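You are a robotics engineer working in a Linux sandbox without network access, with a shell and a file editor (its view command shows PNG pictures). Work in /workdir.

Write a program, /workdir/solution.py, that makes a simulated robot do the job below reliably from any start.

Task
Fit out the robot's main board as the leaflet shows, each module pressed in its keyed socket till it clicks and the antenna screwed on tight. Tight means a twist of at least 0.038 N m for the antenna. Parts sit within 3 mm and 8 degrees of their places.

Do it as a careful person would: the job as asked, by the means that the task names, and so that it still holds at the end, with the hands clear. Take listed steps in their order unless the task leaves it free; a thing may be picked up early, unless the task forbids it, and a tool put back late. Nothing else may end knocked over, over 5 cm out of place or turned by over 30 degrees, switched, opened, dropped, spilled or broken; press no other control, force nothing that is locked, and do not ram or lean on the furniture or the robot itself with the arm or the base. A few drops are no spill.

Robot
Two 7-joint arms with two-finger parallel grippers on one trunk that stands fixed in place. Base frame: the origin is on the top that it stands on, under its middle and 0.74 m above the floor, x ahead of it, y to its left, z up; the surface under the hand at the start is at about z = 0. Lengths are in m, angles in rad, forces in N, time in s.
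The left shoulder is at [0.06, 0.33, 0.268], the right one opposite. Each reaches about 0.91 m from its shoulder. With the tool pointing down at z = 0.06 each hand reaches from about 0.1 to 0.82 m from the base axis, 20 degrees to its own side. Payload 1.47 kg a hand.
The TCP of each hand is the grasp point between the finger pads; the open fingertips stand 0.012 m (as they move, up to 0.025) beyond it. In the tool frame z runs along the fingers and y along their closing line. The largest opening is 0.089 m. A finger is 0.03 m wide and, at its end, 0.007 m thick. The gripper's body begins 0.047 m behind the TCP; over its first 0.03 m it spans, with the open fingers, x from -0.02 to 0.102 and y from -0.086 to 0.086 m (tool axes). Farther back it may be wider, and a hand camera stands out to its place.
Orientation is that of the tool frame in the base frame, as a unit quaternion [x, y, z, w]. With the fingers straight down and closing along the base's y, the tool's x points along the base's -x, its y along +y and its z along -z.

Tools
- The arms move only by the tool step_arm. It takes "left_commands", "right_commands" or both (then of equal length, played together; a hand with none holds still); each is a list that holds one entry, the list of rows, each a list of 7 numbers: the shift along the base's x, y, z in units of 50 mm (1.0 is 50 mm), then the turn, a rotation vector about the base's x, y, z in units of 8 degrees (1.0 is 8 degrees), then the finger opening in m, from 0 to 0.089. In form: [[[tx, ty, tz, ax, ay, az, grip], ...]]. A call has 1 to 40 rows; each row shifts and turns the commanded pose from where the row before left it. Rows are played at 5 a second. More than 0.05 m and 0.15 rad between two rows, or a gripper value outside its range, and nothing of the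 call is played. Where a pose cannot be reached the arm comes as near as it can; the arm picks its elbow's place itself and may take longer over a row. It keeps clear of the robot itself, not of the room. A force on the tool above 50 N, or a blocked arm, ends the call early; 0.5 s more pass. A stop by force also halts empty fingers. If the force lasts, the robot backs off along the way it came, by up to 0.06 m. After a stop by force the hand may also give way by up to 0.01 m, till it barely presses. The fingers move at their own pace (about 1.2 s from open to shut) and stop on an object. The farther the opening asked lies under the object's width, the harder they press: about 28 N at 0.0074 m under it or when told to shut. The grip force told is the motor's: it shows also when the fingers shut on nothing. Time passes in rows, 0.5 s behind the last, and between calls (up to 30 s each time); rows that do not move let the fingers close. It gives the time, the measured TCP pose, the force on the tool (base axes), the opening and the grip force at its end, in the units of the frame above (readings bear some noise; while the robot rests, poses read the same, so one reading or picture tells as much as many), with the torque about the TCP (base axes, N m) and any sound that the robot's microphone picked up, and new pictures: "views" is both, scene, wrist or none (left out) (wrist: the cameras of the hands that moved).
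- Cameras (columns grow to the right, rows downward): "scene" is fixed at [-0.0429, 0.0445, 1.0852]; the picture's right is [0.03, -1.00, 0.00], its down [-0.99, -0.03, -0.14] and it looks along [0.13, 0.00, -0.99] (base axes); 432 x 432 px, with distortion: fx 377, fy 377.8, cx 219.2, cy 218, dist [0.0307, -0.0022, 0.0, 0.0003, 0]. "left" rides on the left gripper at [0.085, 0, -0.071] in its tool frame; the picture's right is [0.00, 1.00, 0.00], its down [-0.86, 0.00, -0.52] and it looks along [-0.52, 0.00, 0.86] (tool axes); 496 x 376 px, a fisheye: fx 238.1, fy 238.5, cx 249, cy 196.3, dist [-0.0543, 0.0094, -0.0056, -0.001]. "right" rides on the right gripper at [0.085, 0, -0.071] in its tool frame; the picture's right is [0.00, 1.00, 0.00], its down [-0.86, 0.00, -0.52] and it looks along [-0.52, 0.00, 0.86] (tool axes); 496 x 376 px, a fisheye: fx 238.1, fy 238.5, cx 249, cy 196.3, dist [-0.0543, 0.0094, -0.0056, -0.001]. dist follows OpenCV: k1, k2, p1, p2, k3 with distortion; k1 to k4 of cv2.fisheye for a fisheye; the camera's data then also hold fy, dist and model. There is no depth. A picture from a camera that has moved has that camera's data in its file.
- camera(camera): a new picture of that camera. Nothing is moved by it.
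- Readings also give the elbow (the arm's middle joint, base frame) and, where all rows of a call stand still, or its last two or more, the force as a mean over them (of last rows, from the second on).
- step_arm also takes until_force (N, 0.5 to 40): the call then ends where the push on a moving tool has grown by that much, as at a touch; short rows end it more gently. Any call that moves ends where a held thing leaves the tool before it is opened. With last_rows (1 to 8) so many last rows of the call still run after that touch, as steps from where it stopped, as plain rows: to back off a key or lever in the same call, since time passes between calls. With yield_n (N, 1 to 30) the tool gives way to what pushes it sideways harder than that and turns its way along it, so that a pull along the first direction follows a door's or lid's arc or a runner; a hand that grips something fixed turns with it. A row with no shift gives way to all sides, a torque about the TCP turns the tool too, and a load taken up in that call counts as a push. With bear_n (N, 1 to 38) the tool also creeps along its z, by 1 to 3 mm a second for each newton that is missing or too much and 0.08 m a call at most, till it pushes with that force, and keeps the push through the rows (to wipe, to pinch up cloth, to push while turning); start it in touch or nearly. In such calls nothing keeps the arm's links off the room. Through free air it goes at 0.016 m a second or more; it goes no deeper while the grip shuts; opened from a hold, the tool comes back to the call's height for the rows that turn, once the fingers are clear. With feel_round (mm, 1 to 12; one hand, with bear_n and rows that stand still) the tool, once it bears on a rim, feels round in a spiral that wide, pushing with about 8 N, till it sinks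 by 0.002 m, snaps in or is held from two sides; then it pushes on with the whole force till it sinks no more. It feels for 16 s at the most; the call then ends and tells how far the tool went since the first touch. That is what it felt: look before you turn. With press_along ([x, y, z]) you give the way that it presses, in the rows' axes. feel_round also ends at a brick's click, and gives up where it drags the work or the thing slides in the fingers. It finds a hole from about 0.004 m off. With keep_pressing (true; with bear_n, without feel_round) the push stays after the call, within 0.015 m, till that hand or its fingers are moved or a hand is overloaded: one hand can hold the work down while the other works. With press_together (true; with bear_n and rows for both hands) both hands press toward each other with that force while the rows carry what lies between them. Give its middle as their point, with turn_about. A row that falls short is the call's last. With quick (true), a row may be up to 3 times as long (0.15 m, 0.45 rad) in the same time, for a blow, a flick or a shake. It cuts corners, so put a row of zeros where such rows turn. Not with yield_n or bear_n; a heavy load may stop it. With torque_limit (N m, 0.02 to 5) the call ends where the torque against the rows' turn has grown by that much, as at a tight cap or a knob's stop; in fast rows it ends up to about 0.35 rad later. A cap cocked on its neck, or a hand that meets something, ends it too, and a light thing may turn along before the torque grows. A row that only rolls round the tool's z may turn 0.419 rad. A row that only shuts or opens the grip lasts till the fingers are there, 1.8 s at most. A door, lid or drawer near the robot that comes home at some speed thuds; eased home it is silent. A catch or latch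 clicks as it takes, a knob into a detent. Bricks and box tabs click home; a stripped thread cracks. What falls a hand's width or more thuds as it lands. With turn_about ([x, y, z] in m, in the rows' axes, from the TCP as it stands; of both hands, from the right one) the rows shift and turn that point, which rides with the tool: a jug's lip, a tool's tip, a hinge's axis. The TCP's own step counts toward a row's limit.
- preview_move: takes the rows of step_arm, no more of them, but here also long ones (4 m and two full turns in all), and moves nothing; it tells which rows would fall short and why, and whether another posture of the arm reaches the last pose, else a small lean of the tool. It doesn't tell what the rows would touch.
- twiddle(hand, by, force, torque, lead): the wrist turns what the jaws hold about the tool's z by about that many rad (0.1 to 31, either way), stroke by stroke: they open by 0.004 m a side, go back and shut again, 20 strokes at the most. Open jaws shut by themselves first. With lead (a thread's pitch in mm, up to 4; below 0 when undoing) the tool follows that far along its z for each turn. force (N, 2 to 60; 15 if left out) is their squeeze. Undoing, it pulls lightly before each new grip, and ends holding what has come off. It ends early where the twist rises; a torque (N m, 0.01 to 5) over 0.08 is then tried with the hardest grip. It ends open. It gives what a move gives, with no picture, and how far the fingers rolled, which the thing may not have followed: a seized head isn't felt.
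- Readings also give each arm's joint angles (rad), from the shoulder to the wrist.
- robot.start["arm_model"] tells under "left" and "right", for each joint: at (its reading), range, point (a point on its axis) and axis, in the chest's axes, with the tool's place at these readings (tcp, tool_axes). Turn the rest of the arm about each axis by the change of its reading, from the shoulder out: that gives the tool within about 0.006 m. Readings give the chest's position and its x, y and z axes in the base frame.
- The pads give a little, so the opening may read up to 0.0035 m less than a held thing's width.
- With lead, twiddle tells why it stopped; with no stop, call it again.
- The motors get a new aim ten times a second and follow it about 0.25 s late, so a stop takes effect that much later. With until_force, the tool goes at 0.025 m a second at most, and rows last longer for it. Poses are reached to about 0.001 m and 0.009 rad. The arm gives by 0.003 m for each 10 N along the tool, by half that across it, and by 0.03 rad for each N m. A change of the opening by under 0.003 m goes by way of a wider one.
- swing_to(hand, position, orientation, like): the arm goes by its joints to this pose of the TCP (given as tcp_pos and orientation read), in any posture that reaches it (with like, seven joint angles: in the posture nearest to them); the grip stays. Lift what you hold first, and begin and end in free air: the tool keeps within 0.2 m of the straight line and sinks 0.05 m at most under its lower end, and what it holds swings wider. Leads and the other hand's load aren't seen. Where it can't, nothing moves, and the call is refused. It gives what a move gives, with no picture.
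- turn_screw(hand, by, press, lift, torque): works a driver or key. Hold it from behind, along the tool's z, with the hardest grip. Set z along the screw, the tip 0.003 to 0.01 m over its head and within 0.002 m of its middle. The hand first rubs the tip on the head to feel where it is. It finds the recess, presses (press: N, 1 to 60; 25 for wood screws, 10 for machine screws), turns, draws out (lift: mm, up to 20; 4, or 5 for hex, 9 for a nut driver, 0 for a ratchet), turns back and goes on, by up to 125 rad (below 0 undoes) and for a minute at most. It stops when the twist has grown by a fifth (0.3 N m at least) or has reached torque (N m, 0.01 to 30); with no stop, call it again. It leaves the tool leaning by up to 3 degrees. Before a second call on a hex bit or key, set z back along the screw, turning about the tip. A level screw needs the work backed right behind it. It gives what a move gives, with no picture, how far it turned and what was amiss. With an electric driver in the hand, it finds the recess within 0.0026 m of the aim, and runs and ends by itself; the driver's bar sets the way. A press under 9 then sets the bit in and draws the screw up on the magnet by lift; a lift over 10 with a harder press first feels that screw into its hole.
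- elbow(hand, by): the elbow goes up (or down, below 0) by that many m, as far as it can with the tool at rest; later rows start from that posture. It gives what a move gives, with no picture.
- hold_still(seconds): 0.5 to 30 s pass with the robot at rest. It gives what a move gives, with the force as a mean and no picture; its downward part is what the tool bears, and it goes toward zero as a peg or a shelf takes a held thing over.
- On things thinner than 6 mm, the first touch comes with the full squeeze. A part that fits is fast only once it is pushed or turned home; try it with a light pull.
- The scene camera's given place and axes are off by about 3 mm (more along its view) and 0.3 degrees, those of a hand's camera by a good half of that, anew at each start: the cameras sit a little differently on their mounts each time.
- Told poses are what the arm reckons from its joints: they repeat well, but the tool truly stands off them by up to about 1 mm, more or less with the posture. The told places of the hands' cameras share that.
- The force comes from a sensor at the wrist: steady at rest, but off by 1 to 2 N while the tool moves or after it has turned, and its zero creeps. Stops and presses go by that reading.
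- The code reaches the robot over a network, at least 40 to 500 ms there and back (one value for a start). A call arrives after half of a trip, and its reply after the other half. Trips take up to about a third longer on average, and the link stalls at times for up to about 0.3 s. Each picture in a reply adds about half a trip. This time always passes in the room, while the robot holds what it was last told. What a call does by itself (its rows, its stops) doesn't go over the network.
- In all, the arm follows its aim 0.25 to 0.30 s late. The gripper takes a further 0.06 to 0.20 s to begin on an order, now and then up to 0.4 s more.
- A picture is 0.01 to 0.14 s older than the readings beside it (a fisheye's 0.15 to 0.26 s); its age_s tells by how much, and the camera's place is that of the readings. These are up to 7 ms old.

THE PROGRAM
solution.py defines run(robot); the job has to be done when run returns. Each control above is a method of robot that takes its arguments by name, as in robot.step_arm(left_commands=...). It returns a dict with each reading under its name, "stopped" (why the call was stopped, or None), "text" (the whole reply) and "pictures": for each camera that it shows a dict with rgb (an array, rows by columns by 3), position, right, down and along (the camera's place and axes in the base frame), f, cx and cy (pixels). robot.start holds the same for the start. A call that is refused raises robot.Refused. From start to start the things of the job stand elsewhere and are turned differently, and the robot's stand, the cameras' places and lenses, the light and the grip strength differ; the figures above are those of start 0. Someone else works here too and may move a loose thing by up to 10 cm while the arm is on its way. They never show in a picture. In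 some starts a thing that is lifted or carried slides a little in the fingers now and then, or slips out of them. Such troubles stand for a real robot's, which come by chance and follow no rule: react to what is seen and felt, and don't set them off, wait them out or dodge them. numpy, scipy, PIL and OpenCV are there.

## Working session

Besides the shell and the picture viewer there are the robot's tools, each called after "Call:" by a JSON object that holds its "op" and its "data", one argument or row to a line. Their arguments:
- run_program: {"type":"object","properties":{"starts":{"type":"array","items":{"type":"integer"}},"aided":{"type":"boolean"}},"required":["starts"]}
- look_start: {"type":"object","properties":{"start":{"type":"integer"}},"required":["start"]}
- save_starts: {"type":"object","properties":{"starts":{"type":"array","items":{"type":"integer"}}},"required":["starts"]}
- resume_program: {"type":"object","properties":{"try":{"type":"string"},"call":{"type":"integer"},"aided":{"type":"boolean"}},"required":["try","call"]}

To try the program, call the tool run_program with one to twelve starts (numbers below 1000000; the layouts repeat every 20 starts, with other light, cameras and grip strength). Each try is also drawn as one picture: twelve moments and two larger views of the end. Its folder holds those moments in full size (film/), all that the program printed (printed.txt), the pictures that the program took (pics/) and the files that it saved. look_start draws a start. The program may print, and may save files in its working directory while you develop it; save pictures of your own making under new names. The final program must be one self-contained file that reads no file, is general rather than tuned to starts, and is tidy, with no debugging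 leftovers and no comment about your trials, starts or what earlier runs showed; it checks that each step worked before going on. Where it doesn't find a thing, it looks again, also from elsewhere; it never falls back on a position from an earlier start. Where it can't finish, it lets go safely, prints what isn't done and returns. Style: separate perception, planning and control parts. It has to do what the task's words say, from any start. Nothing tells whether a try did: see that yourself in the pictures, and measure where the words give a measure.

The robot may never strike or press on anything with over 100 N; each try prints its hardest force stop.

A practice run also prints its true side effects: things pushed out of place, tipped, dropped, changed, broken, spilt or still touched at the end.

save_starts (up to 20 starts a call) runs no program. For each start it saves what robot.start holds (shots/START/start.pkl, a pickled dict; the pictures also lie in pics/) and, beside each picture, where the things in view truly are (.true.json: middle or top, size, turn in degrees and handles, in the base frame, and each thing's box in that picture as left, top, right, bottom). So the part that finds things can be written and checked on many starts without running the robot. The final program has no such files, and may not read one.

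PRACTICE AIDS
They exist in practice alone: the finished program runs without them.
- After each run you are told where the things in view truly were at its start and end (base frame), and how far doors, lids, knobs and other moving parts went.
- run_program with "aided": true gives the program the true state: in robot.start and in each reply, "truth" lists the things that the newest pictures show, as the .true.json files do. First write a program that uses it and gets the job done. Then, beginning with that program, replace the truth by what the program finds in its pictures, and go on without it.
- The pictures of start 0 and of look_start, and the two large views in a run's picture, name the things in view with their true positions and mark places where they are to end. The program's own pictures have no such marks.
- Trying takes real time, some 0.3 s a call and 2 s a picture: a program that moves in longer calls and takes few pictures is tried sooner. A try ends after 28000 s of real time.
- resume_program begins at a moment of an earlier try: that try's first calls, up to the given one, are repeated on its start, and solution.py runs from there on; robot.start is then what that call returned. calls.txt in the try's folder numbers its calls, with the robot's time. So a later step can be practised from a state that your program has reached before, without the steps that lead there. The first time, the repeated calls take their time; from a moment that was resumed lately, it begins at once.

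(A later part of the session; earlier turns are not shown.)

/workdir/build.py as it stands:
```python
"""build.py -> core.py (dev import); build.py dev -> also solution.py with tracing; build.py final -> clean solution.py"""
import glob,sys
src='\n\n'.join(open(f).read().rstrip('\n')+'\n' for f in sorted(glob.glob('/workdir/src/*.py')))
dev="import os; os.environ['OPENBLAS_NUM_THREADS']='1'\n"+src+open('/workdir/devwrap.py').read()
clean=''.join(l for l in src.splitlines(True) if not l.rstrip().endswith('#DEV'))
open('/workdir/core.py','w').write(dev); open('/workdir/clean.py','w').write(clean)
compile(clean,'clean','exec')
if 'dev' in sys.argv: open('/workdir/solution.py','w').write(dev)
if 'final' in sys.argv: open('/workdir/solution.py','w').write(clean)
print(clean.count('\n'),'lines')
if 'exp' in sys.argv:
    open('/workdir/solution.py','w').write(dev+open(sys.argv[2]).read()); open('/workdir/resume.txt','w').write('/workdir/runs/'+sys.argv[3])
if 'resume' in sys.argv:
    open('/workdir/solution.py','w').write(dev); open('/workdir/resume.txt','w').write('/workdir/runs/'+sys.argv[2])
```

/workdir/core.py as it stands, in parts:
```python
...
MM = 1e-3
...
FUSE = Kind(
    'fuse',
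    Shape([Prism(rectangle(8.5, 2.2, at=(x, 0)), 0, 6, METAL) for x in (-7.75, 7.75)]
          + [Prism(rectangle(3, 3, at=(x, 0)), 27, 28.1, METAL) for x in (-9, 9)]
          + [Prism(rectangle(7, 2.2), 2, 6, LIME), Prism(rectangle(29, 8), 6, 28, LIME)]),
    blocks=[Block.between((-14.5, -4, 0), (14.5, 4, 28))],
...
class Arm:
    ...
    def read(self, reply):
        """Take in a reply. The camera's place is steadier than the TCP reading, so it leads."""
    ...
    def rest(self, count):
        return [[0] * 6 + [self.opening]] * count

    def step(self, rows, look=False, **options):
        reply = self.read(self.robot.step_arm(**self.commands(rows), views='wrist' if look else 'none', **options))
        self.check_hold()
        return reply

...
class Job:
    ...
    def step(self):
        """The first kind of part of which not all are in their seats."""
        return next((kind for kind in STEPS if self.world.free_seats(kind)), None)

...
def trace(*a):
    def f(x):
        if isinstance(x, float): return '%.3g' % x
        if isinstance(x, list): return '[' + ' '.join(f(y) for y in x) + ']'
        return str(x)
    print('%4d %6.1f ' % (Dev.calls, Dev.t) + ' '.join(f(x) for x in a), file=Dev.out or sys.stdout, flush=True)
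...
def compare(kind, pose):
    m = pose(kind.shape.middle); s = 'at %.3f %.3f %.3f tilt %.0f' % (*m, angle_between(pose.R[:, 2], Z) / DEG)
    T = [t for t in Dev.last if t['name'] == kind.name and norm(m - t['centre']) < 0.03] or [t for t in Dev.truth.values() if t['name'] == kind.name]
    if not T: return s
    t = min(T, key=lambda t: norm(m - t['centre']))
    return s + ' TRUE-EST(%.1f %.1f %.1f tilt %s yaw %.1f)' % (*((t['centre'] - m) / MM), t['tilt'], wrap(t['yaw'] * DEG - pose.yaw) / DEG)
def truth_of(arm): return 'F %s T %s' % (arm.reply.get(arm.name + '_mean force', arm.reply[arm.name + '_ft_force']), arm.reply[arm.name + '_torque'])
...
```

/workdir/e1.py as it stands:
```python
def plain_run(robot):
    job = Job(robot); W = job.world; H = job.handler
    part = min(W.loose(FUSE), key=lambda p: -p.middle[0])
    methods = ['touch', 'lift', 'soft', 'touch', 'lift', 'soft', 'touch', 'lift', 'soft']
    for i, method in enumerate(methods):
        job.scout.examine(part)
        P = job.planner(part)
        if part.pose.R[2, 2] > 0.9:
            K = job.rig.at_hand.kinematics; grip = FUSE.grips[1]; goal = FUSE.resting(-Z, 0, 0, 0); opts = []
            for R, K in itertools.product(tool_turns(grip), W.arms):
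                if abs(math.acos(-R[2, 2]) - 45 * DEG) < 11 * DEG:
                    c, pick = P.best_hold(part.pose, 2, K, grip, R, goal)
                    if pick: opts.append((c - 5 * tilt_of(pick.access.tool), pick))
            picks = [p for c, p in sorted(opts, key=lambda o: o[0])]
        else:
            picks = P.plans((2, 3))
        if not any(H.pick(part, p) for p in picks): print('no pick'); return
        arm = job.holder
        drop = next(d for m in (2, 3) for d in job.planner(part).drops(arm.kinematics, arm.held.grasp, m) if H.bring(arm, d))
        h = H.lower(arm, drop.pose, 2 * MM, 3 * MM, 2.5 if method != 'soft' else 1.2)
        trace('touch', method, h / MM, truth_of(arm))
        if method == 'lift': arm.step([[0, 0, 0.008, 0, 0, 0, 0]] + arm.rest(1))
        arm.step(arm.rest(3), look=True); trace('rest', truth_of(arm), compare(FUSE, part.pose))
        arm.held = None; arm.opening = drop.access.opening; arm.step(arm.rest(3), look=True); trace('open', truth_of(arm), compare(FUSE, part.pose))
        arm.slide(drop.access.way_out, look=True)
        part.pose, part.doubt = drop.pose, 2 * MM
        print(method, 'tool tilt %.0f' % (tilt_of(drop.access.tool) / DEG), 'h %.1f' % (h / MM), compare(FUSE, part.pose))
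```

```bash
cd /workdir; grep -v " go \|swing\|held firm" runs/020_start9/trace.txt | cut -c1-200 | awk '/PICK/{c++} c>=1' | grep -v "examine\|notice" | grep "PICK\|sight_held\|touch\|rest\|open\|until_force': [12]\|r 3  \|l 3  " | head -90
```

```text
  85  204.5 PICK fuse left moves 2 axis 0 tilt 50 opening 0.043 tcp [0.4535 0.2132 0.0333]
  93  225.6 sight_held fuse q 3.5 at 0.461 0.206 0.043 tilt 0 TRUE-EST(-0.2 -0.0 0.4 tilt 0 yaw -179.8)
  95  230.6 sight_held fuse q 3.2 at 0.479 0.460 0.044 tilt 0 TRUE-EST(1.0 0.2 0.3 tilt 0 yaw 179.6)
  96  234.5    . step_arm l 17 {'until_force': 2.5} [481.8 470.7  32.2] w 0.0293  [stopped in row 16 (left hand): force]
  96  234.5 touch touch -1 F [0.1, 0.1, 0.5] T [-0.02, 0.0, 0.0]
  97  235.8    . step_arm l 3  [481.7 470.7  32.2] w 0.0293 PIC 
  97  235.8 rest F [0.24, 0.13, 0.22] T [-0.02, 0.02, -0.01] at 0.481 0.460 0.013 tilt 0 TRUE-EST(0.9 0.0 0.9 tilt 0 yaw -179.9)
  98  237.5    . step_arm l 3  [481.7 470.7  32.1] w 0.0432 PIC 
  98  237.5 open F [0.11, 0.17, -0.06] T [-0.03, 0.01, -0.01] at 0.481 0.460 0.013 tilt 0 TRUE-EST(0.9 15.0 -9.1 tilt 90 yaw -179.9)
 103  245.2 PICK fuse left moves 2 axis 0 tilt 30 opening 0.043 tcp [0.4814 0.4919 0.0301]
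 108  257.3 sight_held fuse q 2.4 at 0.481 0.476 0.025 tilt 90 TRUE-EST(0.8 -1.3 -0.9 tilt 90 yaw -179.3)
 110  264.5 sight_held fuse q 3.7 at 0.479 0.479 0.046 tilt 0 TRUE-EST(-0.0 -0.3 -1.3 tilt 1 yaw -179.9)
 111  267.9    . step_arm l 18 {'until_force': 2.5} [480.2 505.5  29.3] w 0.0293  [stopped in row 13 (left hand): force]
 111  267.9 touch lift 0.433 F [0.4, -0.2, 0.5] T [-0.02, 0.01, -0.05]
 113  270.2    . step_arm l 3  [480.2 505.5  29.4] w 0.0293 PIC 
 113  270.2 rest F [0.28, -0.09, 0.37] T [0.02, 0.02, -0.06] at 0.480 0.480 0.015 tilt 0 TRUE-EST(0.5 0.1 -0.7 tilt 1 yaw -179.9)
 114  271.9    . step_arm l 3  [480.2 505.5  29.3] w 0.0432 PIC 
 114  271.9 open F [0.28, -0.16, 0.07] T [0.02, 0.01, -0.04] at 0.480 0.480 0.015 tilt 0 TRUE-EST(0.5 15.1 -10.7 tilt 90 yaw -179.9)
 119  279.8 PICK fuse left moves 2 axis 0 tilt 30 opening 0.043 tcp [0.4794 0.5113 0.0307]
 124  292.1 sight_held fuse q 2.6 at 0.480 0.496 0.024 tilt 90 TRUE-EST(0.2 -0.7 -0.1 tilt 90 yaw 0.5)
 126  299.5 sight_held fuse q 4.1 at 0.539 0.500 0.048 tilt 0 TRUE-EST(0.7 0.1 -0.5 tilt 0 yaw -0.1)
 127  303.0    . step_arm l 18 {'until_force': 1.2} [540.6 527.3  28. ] w 0.0293  [stopped in row 14 (left hand): force]
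 127  303.0 touch soft -0.00789 F [-0.2, -0.2, 1.4] T [0.01, -0.02, 0.02]
 128  304.3    . step_arm l 3  [540.6 527.3  28. ] w 0.0293 PIC 
 128  304.3 rest F [-0.2, -0.12, 1.41] T [-0.03, -0.04, 0.05] at 0.540 0.501 0.014 tilt 0 TRUE-EST(0.9 0.1 -0.4 tilt 1 yaw -0.1)
 129  306.0    . step_arm l 3  [540.6 527.3  28. ] w 0.0432 PIC 
 129  306.0 open F [-0.25, -0.1, 0.38] T [0.05, -0.02, 0.05] at 0.540 0.501 0.014 tilt 0 TRUE-EST(-0.1 0.1 -0.4 tilt 0 yaw -0.1)
 134  313.7 PICK fuse left moves 2 axis 0 tilt 55 opening 0.043 tcp [0.5398 0.5141 0.0336]
 139  326.5 sight_held fuse q 3.2 at 0.540 0.501 0.044 tilt 0 TRUE-EST(-0.1 -0.2 -1.5 tilt 0 yaw 0.1)
 141  335.4 sight_held fuse q 3.5 at 0.541 0.501 0.045 tilt 0 TRUE-EST(0.1 -2.0 -1.2 tilt 0 yaw -0.1)
 142  338.6    . step_arm l 18 {'until_force': 2.5} [540.  486.8  33.1] w 0.0293  [stopped in row 12 (left hand): force]
 142  338.6 touch touch 1.07 F [0.0, 0.0, 0.9] T [-0.01, -0.01, -0.01]
 143  339.9    . step_arm l 3  [540.  486.8  33.1] w 0.0293 PIC 
 143  339.9 rest F [-0.04, -0.26, 0.58] T [0.02, -0.01, -0.01] at 0.539 0.500 0.015 tilt 0 TRUE-EST(0.6 -1.5 -1.1 tilt 0 yaw -0.1)
 144  341.5    . step_arm l 3  [540.  486.9  33. ] w 0.0432 PIC 
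 144  341.5 open F [-0.17, -0.38, 0.19] T [-0.02, -0.03, -0.04] at 0.539 0.500 0.015 tilt 0 TRUE-EST(0.6 13.5 -11.1 tilt 90 yaw -0.1)
 147  344.7    . step_arm l 3  [539.5 486.4 133. ] w 0.0432  
 154  355.3 PICK fuse left moves 2 axis 0 tilt 30 opening 0.043 tcp [0.5393 0.5314 0.0302]
 159  366.5 sight_held fuse q 2.6 at 0.539 0.515 0.024 tilt 90 TRUE-EST(0.8 -1.1 -0.5 tilt 90 yaw -0.2)
 161  373.7 sight_held fuse q 3.9 at 0.539 0.521 0.047 tilt 0 TRUE-EST(0.2 -0.1 -0.6 tilt 0 yaw 0.1)
 162  377.4    . step_arm l 18 {'until_force': 2.5} [540.7 545.3  29.2] w 0.0293  [stopped in row 15 (left hand): force]
 162  377.4 touch lift 0.392 F [0.2, 0.0, 0.6] T [-0.09, 0.04, -0.05]
 164  379.7    . step_arm l 3  [540.7 545.4  29.3] w 0.0293 PIC 
 164  379.7 rest F [0.22, 0.22, 0.22] T [-0.04, 0.03, -0.04] at 0.541 0.520 0.015 tilt 0 TRUE-EST(0.4 -0.6 -0.8 tilt 0 yaw 0.1)
 165  381.2    . step_arm l 3  [540.7 545.4  29.2] w 0.0432 PIC 
 165  381.2 open F [0.21, 0.2, -0.34] T [-0.07, 0.03, -0.04] at 0.541 0.520 0.015 tilt 0 TRUE-EST(0.4 -0.6 -0.8 tilt 2 yaw 0.1)
 170  388.9 PICK fuse left moves 2 axis 0 tilt 55 opening 0.043 tcp [0.5403 0.532  0.0338]
 175  401.8 sight_held fuse q 3.9 at 0.540 0.519 0.045 tilt 0 TRUE-EST(1.0 -0.8 -1.3 tilt 2 yaw 179.8)
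 177  403.5    . step_arm l 3  [541.2 532.1  61.4] w 0.0293 PIC 
 177  403.5 sight_held fuse q 3.8 at 0.541 0.520 0.044 tilt 0 TRUE-EST(0.4 -0.3 -1.6 tilt 2 yaw 179.8)
 178  406.6    . step_arm l 17 {'until_force': 1.2} [540.4 532.4  32.5] w 0.0293  [stopped in row 12 (left hand): force]
 178  406.6 touch soft 0.705 F [-0.2, -0.4, 0.4] T [0.02, -0.01, 0.01]
 179  407.8    . step_arm l 3  [540.4 532.5  32.5] w 0.0293 PIC 
 179  407.8 rest F [0.06, -0.32, 0.5] T [0.06, 0.02, -0.02] at 0.540 0.521 0.015 tilt 0 TRUE-EST(0.3 -0.8 -1.0 tilt 2 yaw 179.3)
 180  409.5    . step_arm l 3  [540.4 532.5  32.5] w 0.0432 PIC 
 180  409.5 open F [0.13, -0.26, 0.26] T [0.05, 0.01, -0.01] at 0.540 0.521 0.015 tilt 0 TRUE-EST(1.3 15.2 -11.0 tilt 90 yaw 179.3)
 183  412.6    . step_arm l 3  [540.2 531.8 132.1] w 0.0432  
 188  420.1 PICK fuse left moves 2 axis 0 tilt 30 opening 0.043 tcp [0.5401 0.5529 0.0304]
 193  432.3 sight_held fuse q 2.4 at 0.540 0.537 0.024 tilt 90 TRUE-EST(0.3 -1.3 -0.3 tilt 90 yaw 180.0)
 195  436.5 sight_held fuse q 4.0 at 0.540 0.541 0.047 tilt 0 TRUE-EST(0.4 -1.7 -1.4 tilt 0 yaw 179.9)
 196  439.9    . step_arm l 18 {'until_force': 2.5} [540.5 513.9  29.1] w 0.0293  [stopped in row 13 (left hand): force]
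 196  439.9 touch touch 1.08 F [0.0, 0.0, 0.7] T [0.04, 0.0, -0.01]
 197  441.1    . step_arm l 3  [540.5 513.9  29.1] w 0.0293 PIC 
 197  441.1 rest F [0.08, 0.06, 0.37] T [0.04, 0.0, -0.01] at 0.540 0.540 0.015 tilt 0 TRUE-EST(1.0 -1.5 -1.2 tilt 0 yaw 179.9)
 198  442.8    . step_arm l 3  [540.4 513.9  29. ] w 0.0432 PIC 
 198  442.8 open F [0.12, -0.05, -0.11] T [0.01, 0.02, 0.01] at 0.540 0.540 0.015 tilt 0 TRUE-EST(1.0 -17.5 -11.2 tilt 90 yaw 179.9)
 203  448.9    . step_arm l 3  [539.9 494.4 125. ] w 0.0432  
 206  454.2 PICK fuse left moves 2 axis 0 tilt 40 opening 0.043 tcp [0.54   0.507  0.0308]
 211  466.4 sight_held fuse q 3.1 at 0.540 0.525 0.024 tilt 90 TRUE-EST(1.1 -1.5 -0.1 tilt 90 yaw -0.2)
 213  472.6 sight_held fuse q 4.0 at 0.540 0.520 0.046 tilt 0 TRUE-EST(1.0 -1.4 0.1 tilt 0 yaw 0.0)
 214  476.7    . step_arm l 18 {'until_force': 2.5} [541.3 491.7  30.5] w 0.0293  [stopped in row 17 (left hand): force]
 214  476.7 touch lift 0.201 F [-0.2, 0.1, 1.2] T [-0.02, -0.02, -0.02]
 216  479.0    . step_arm l 3  [541.3 491.8  30.5] w 0.0293 PIC 
 216  479.0 rest F [-0.12, -0.22, 0.65] T [0.01, 0.0, 0.0] at 0.541 0.520 0.014 tilt 0 TRUE-EST(1.0 -1.8 -0.4 tilt 1 yaw -0.0)
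 217  480.7    . step_arm l 3  [540.9 491.7  30.5] w 0.0432 PIC 
 217  480.7 open F [0.0, -0.14, -0.01] T [0.03, -0.02, -0.02] at 0.541 0.520 0.014 tilt 0 TRUE-EST(0.0 -1.8 -0.4 tilt 0 yaw -0.0)
 222  488.2 PICK fuse left moves 2 axis 0 tilt 55 opening 0.043 tcp [0.5403 0.5311 0.0335]
 227  502.6 sight_held fuse q 3.4 at 0.540 0.518 0.044 tilt 0 TRUE-EST(1.0 -0.2 -0.6 tilt 0 yaw -0.0)
 229  504.3    . step_arm l 3  [540.8 531.9  61.8] w 0.0293 PIC 
 229  504.3 sight_held fuse q 3.4 at 0.540 0.520 0.043 tilt 0 TRUE-EST(0.8 -0.7 -0.5 tilt 0 yaw -0.0)
 230  507.6    . step_arm l 17 {'until_force': 1.2} [540.7 532.5  33.3] w 0.0293  [stopped in row 12 (left hand): force]
 230  507.6 touch soft 0.717 F [-0.2, -0.2, 0.3] T [0.0, -0.03, 0.04]
 231  508.8    . step_arm l 3  [540.7 532.4  33.3] w 0.0293 PIC 
 231  508.8 rest F [-0.26, -0.09, 0.06] T [0.01, -0.01, 0.03] at 0.540 0.520 0.015 tilt 0 TRUE-EST(0.7 -1.0 -0.8 tilt 1 yaw -0.0)
 232  510.5    . step_arm l 3  [540.7 532.4  33.2] w 0.0432 PIC 
 232  510.5 open F [-0.33, -0.16, -0.02] T [0.02, -0.01, 0.02] at 0.540 0.520 0.015 tilt 0 TRUE-EST(0.7 15.0 -10.8 tilt 90 yaw -0.0)
```

```bash
cd /workdir; python3 - <<'E'
t=open('e1.py').read()
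t=t.replace("['touch', 'lift', 'soft', 'touch', 'lift', 'soft', 'touch', 'lift', 'soft']","[1.5, 0.6, 0.2, 1.5, 0.6, 0.2, 1.5, 0.6, 0.2]")
t=t.replace("2.5 if method != 'soft' else 1.2","2.0")
t=t.replace("        arm.held = None; arm.opening","""        w = arm.width; arm.opening = w - method * MM; arm.step(arm.rest(4), look=True); trace('eased', arm.width, arm.reply[arm.name + '_grip_force'], truth_of(arm), compare(FUSE, part.pose))
        arm.held = None; arm.opening""")
open('e2.py','w').write(t)
E
python3 build.py exp e2.py 017_start9/ck_0081.pkl
```

```text
2476 lines
```

Call:
{"op": "resume_program", "data": {
  "try": "017_start9",
  "call": 81,
  "aided": true
}}

```text
start 9: the program ran to its end; ended at 507 s after 150 calls; force stops 0; side effects: none; picture: runs/021_start9/film.png
truly, at the start (base frame, m): gyro module middle [0.393, -0.079, 0.008], turned 95.0 degrees; processor board middle [0.504, -0.228, 0.013], turned 95.0 degrees; fuse middle [0.091, 0.189, 0.014], turned -119.0 degrees; fuse middle [0.461, 0.206, 0.014], turned -135.0 degrees; relay middle [0.253, -0.098, 0.018], turned -95.0 degrees; capacitor middle [0.164, -0.107, 0.023], turned -83.0 degrees; capacitor middle [0.183, 0.034, 0.023], turned -39.0 degrees; driver card middle [0.523, 0.341, 0.021], turned 15.0 degrees; driver card middle [0.467, 0.098, 0.021], turned -172.0 degrees; driver card middle [0.195, 0.126, 0.021], turned 102.0 degrees; driver card middle [0.129, 0.139, 0.021], turned 35.0 degrees; radio module middle [0.479, -0.026, 0.013], turned -85.0 degrees; antenna middle [0.302, -0.249, 0.038], turned -90.0 degrees; leaflet middle [0.636, 0.063, 0.133], turned -98.0 degrees
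truly, at the end (base frame, m): processor board middle [0.334, 0.05, 0.04], turned -90.0 degrees; fuse middle [0.091, 0.189, 0.014], turned -119.0 degrees; fuse middle [0.481, 0.475, 0.004], turned -180.0 degrees; relay middle [0.272, 0.014, 0.041], turned -89.0 degrees; capacitor middle [0.164, -0.107, 0.023], turned -83.0 degrees; capacitor middle [0.183, 0.034, 0.023], turned -39.0 degrees; driver card middle [0.523, 0.341, 0.021], turned 15.0 degrees; driver card middle [0.467, 0.098, 0.021], turned -172.0 degrees; driver card middle [0.195, 0.126, 0.021], turned 102.0 degrees; driver card middle [0.129, 0.139, 0.021], turned 35.0 degrees; radio module middle [0.479, -0.026, 0.013], turned -85.0 degrees; antenna middle [0.302, -0.249, 0.038], turned -90.0 degrees; leaflet middle [0.636, 0.063, 0.133], turned -98.0 degrees
1.5 tool tilt 50 h -1.0 at 0.480 0.460 0.014 tilt 0 TRUE-EST(1.0 15.0 -10.1 tilt 90 yaw -180.0)
0.6 tool tilt 60 h 0.6 at 0.480 0.480 0.014 tilt 0 TRUE-EST(-0.0 -16.0 -10.1 tilt 90 yaw 0.0)
0.2 tool tilt 60 h 0.4 at 0.480 0.460 0.014 tilt 0 TRUE-EST(1.0 -16.0 -10.1 tilt 90 yaw 0.0)
1.5 tool tilt 60 h 0.4 at 0.480 0.460 0.014 tilt 0 TRUE-EST(1.0 -16.0 -10.1 tilt 90 yaw 0.0)
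0.6 tool tilt 60 h 0.8 at 0.480 0.460 0.014 tilt 0 TRUE-EST(1.0 15.0 -10.1 tilt 90 yaw -180.0)
0.2 tool tilt 60 h 0.5 at 0.480 0.480 0.014 tilt 0 TRUE-EST(-0.0 -16.0 -10.1 tilt 90 yaw -1.0)
1.5 tool tilt 60 h 0.3 at 0.480 0.460 0.014 tilt 0 TRUE-EST(-0.0 -16.0 -10.1 tilt 90 yaw 0.0)
0.6 tool tilt 60 h 0.3 at 0.480 0.460 0.014 tilt 0 TRUE-EST(1.0 -16.0 -10.1 tilt 90 yaw -1.0)
0.2 tool tilt 60 h 0.7 at 0.480 0.460 0.014 tilt 0 TRUE-EST(1.0 15.0 -10.1 tilt 90 yaw 0.0)
sim 507 real 328 cpu 18 calls 231
```

```bash
cd /workdir; grep " rest \| eased\| open " runs/021_start9/trace.txt | cut -c1-200 | head -18
```

```text
  97  236.0 rest F [0.1, 0.27, 0.16] T [-0.01, -0.01, 0.01] at 0.481 0.460 0.013 tilt 0 TRUE-EST(0.3 -0.1 0.8 tilt 0 yaw -180.0)
  98  237.5 eased 0.0293 2.6 F [0.0, 0.28, -0.1] T [-0.02, -0.01, 0.0] at 0.481 0.460 0.013 tilt 0 TRUE-EST(0.3 8.9 -2.1 tilt 40 yaw -180.0)
  99  239.2 open F [0.01, 0.26, -0.21] T [-0.06, 0.0, 0.01] at 0.481 0.460 0.013 tilt 0 TRUE-EST(0.3 14.9 -9.1 tilt 90 yaw -180.0)
 113  270.9 rest F [0.05, -0.29, 0.45] T [0.0, -0.02, 0.02] at 0.480 0.480 0.015 tilt 0 TRUE-EST(0.2 -0.9 -0.7 tilt 0 yaw 0.0)
 114  272.4 eased 0.0288 0.1 F [-0.05, -0.31, 0.14] T [0.05, 0.0, 0.0] at 0.480 0.480 0.015 tilt 0 TRUE-EST(0.3 -15.8 -10.6 tilt 90 yaw 0.0)
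 115  274.1 open F [-0.14, -0.38, -0.01] T [0.03, 0.0, 0.01] at 0.480 0.480 0.015 tilt 0 TRUE-EST(0.3 -15.8 -10.6 tilt 90 yaw 0.0)
 129  303.1 rest F [0.04, -0.01, 0.5] T [0.02, -0.02, 0.02] at 0.481 0.459 0.015 tilt 0 TRUE-EST(0.2 -0.5 -0.9 tilt 0 yaw -0.0)
 130  304.6 eased 0.0288 0.1 F [-0.06, -0.01, 0.15] T [0.02, -0.02, 0.03] at 0.481 0.459 0.015 tilt 0 TRUE-EST(0.3 -15.4 -10.7 tilt 90 yaw -0.0)
 131  306.3 open F [-0.14, 0.02, 0.12] T [0.02, -0.01, 0.01] at 0.481 0.459 0.015 tilt 0 TRUE-EST(0.3 -15.4 -10.7 tilt 90 yaw -0.0)
 145  335.1 rest F [0.11, -0.09, 0.78] T [0.04, 0.0, -0.01] at 0.481 0.459 0.015 tilt 0 TRUE-EST(0.5 -0.2 -0.5 tilt 0 yaw -0.1)
 146  336.7 eased 0.0271 0 F [0.01, -0.01, 0.53] T [0.05, -0.01, 0.01] at 0.480 0.459 0.014 tilt 0 TRUE-EST(0.6 -15.2 -10.4 tilt 90 yaw -0.1)
 147  338.4 open F [0.04, -0.06, 0.46] T [0.07, 0.01, -0.02] at 0.480 0.459 0.014 tilt 0 TRUE-EST(0.6 -15.2 -10.4 tilt 90 yaw -0.1)
 161  366.7 rest F [-0.08, 0.13, 0.21] T [-0.03, 0.0, 0.02] at 0.480 0.460 0.015 tilt 0 TRUE-EST(0.6 -0.1 -1.2 tilt 0 yaw 179.7)
 162  368.2 eased 0.0293 0.1 F [-0.22, 0.09, -0.12] T [0.03, 0.0, 0.02] at 0.480 0.460 0.015 tilt 0 TRUE-EST(0.6 -0.1 -1.1 tilt 0 yaw 179.7)
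 163  369.9 open F [-0.23, 0.02, -0.1] T [-0.02, -0.02, 0.04] at 0.480 0.460 0.015 tilt 0 TRUE-EST(0.6 14.9 -11.1 tilt 90 yaw 179.7)
 180  405.5 rest F [0.05, 0.26, 0.81] T [0.03, -0.02, 0.01] at 0.480 0.479 0.014 tilt 0 TRUE-EST(-0.2 -0.4 -0.4 tilt 0 yaw -0.7)
 181  407.0 eased 0.0288 0 F [-0.01, 0.33, 0.41] T [0.03, 0.0, -0.01] at 0.480 0.480 0.014 tilt 0 TRUE-EST(-0.2 -15.5 -10.4 tilt 90 yaw -0.7)
 182  408.7 open F [0.05, 0.25, 0.3] T [0.02, 0.01, -0.03] at 0.480 0.480 0.014 tilt 0 TRUE-EST(-0.2 -15.5 -10.4 tilt 90 yaw -0.7)
```

```bash
cd /workdir; ls; wc -l src/*.py
```

```text
__pycache__
build.py
camlib.py
clean.py
collect.py
core.py
devlib.py
devlib2.py
devtruth.py
devwrap.py
ds.py
e1.py
e2.py
ed.py
f1.pkl
f2.pkl
fitall.py
fitall.sh
mont.py
o1.txt
o2.txt
pics
resume.txt
runs
samples.py
samples0.pkl
scanviews.py
shots
solution.py
src
start0
t.py
t1.py
t2.py
t3.py
t4.py
t5.py
t6.py
t7.py
t8.py
t9.py
t_ik.py
tex.py
train.py
v
w0.pkl
w1.pkl
w2.pkl
w3.pkl
w4.pkl
w5.pkl
w6.pkl
w7.pkl
    20 src/00_head.py
   181 src/10_geometry.py
   416 src/20_models.py
    88 src/25_world.py
    39 src/28_colours.py
   148 src/30_camera.py
   174 src/32_fitting.py
   155 src/34_finding.py
    48 src/36_tracking.py
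   211 src/50_motion_planning.py
   252 src/55_grasp_planning.py
   155 src/70_arm.py
   104 src/75_rig.py
   125 src/78_scout.py
   192 src/80_handler.py
   159 src/90_job.py
  2467 total
```

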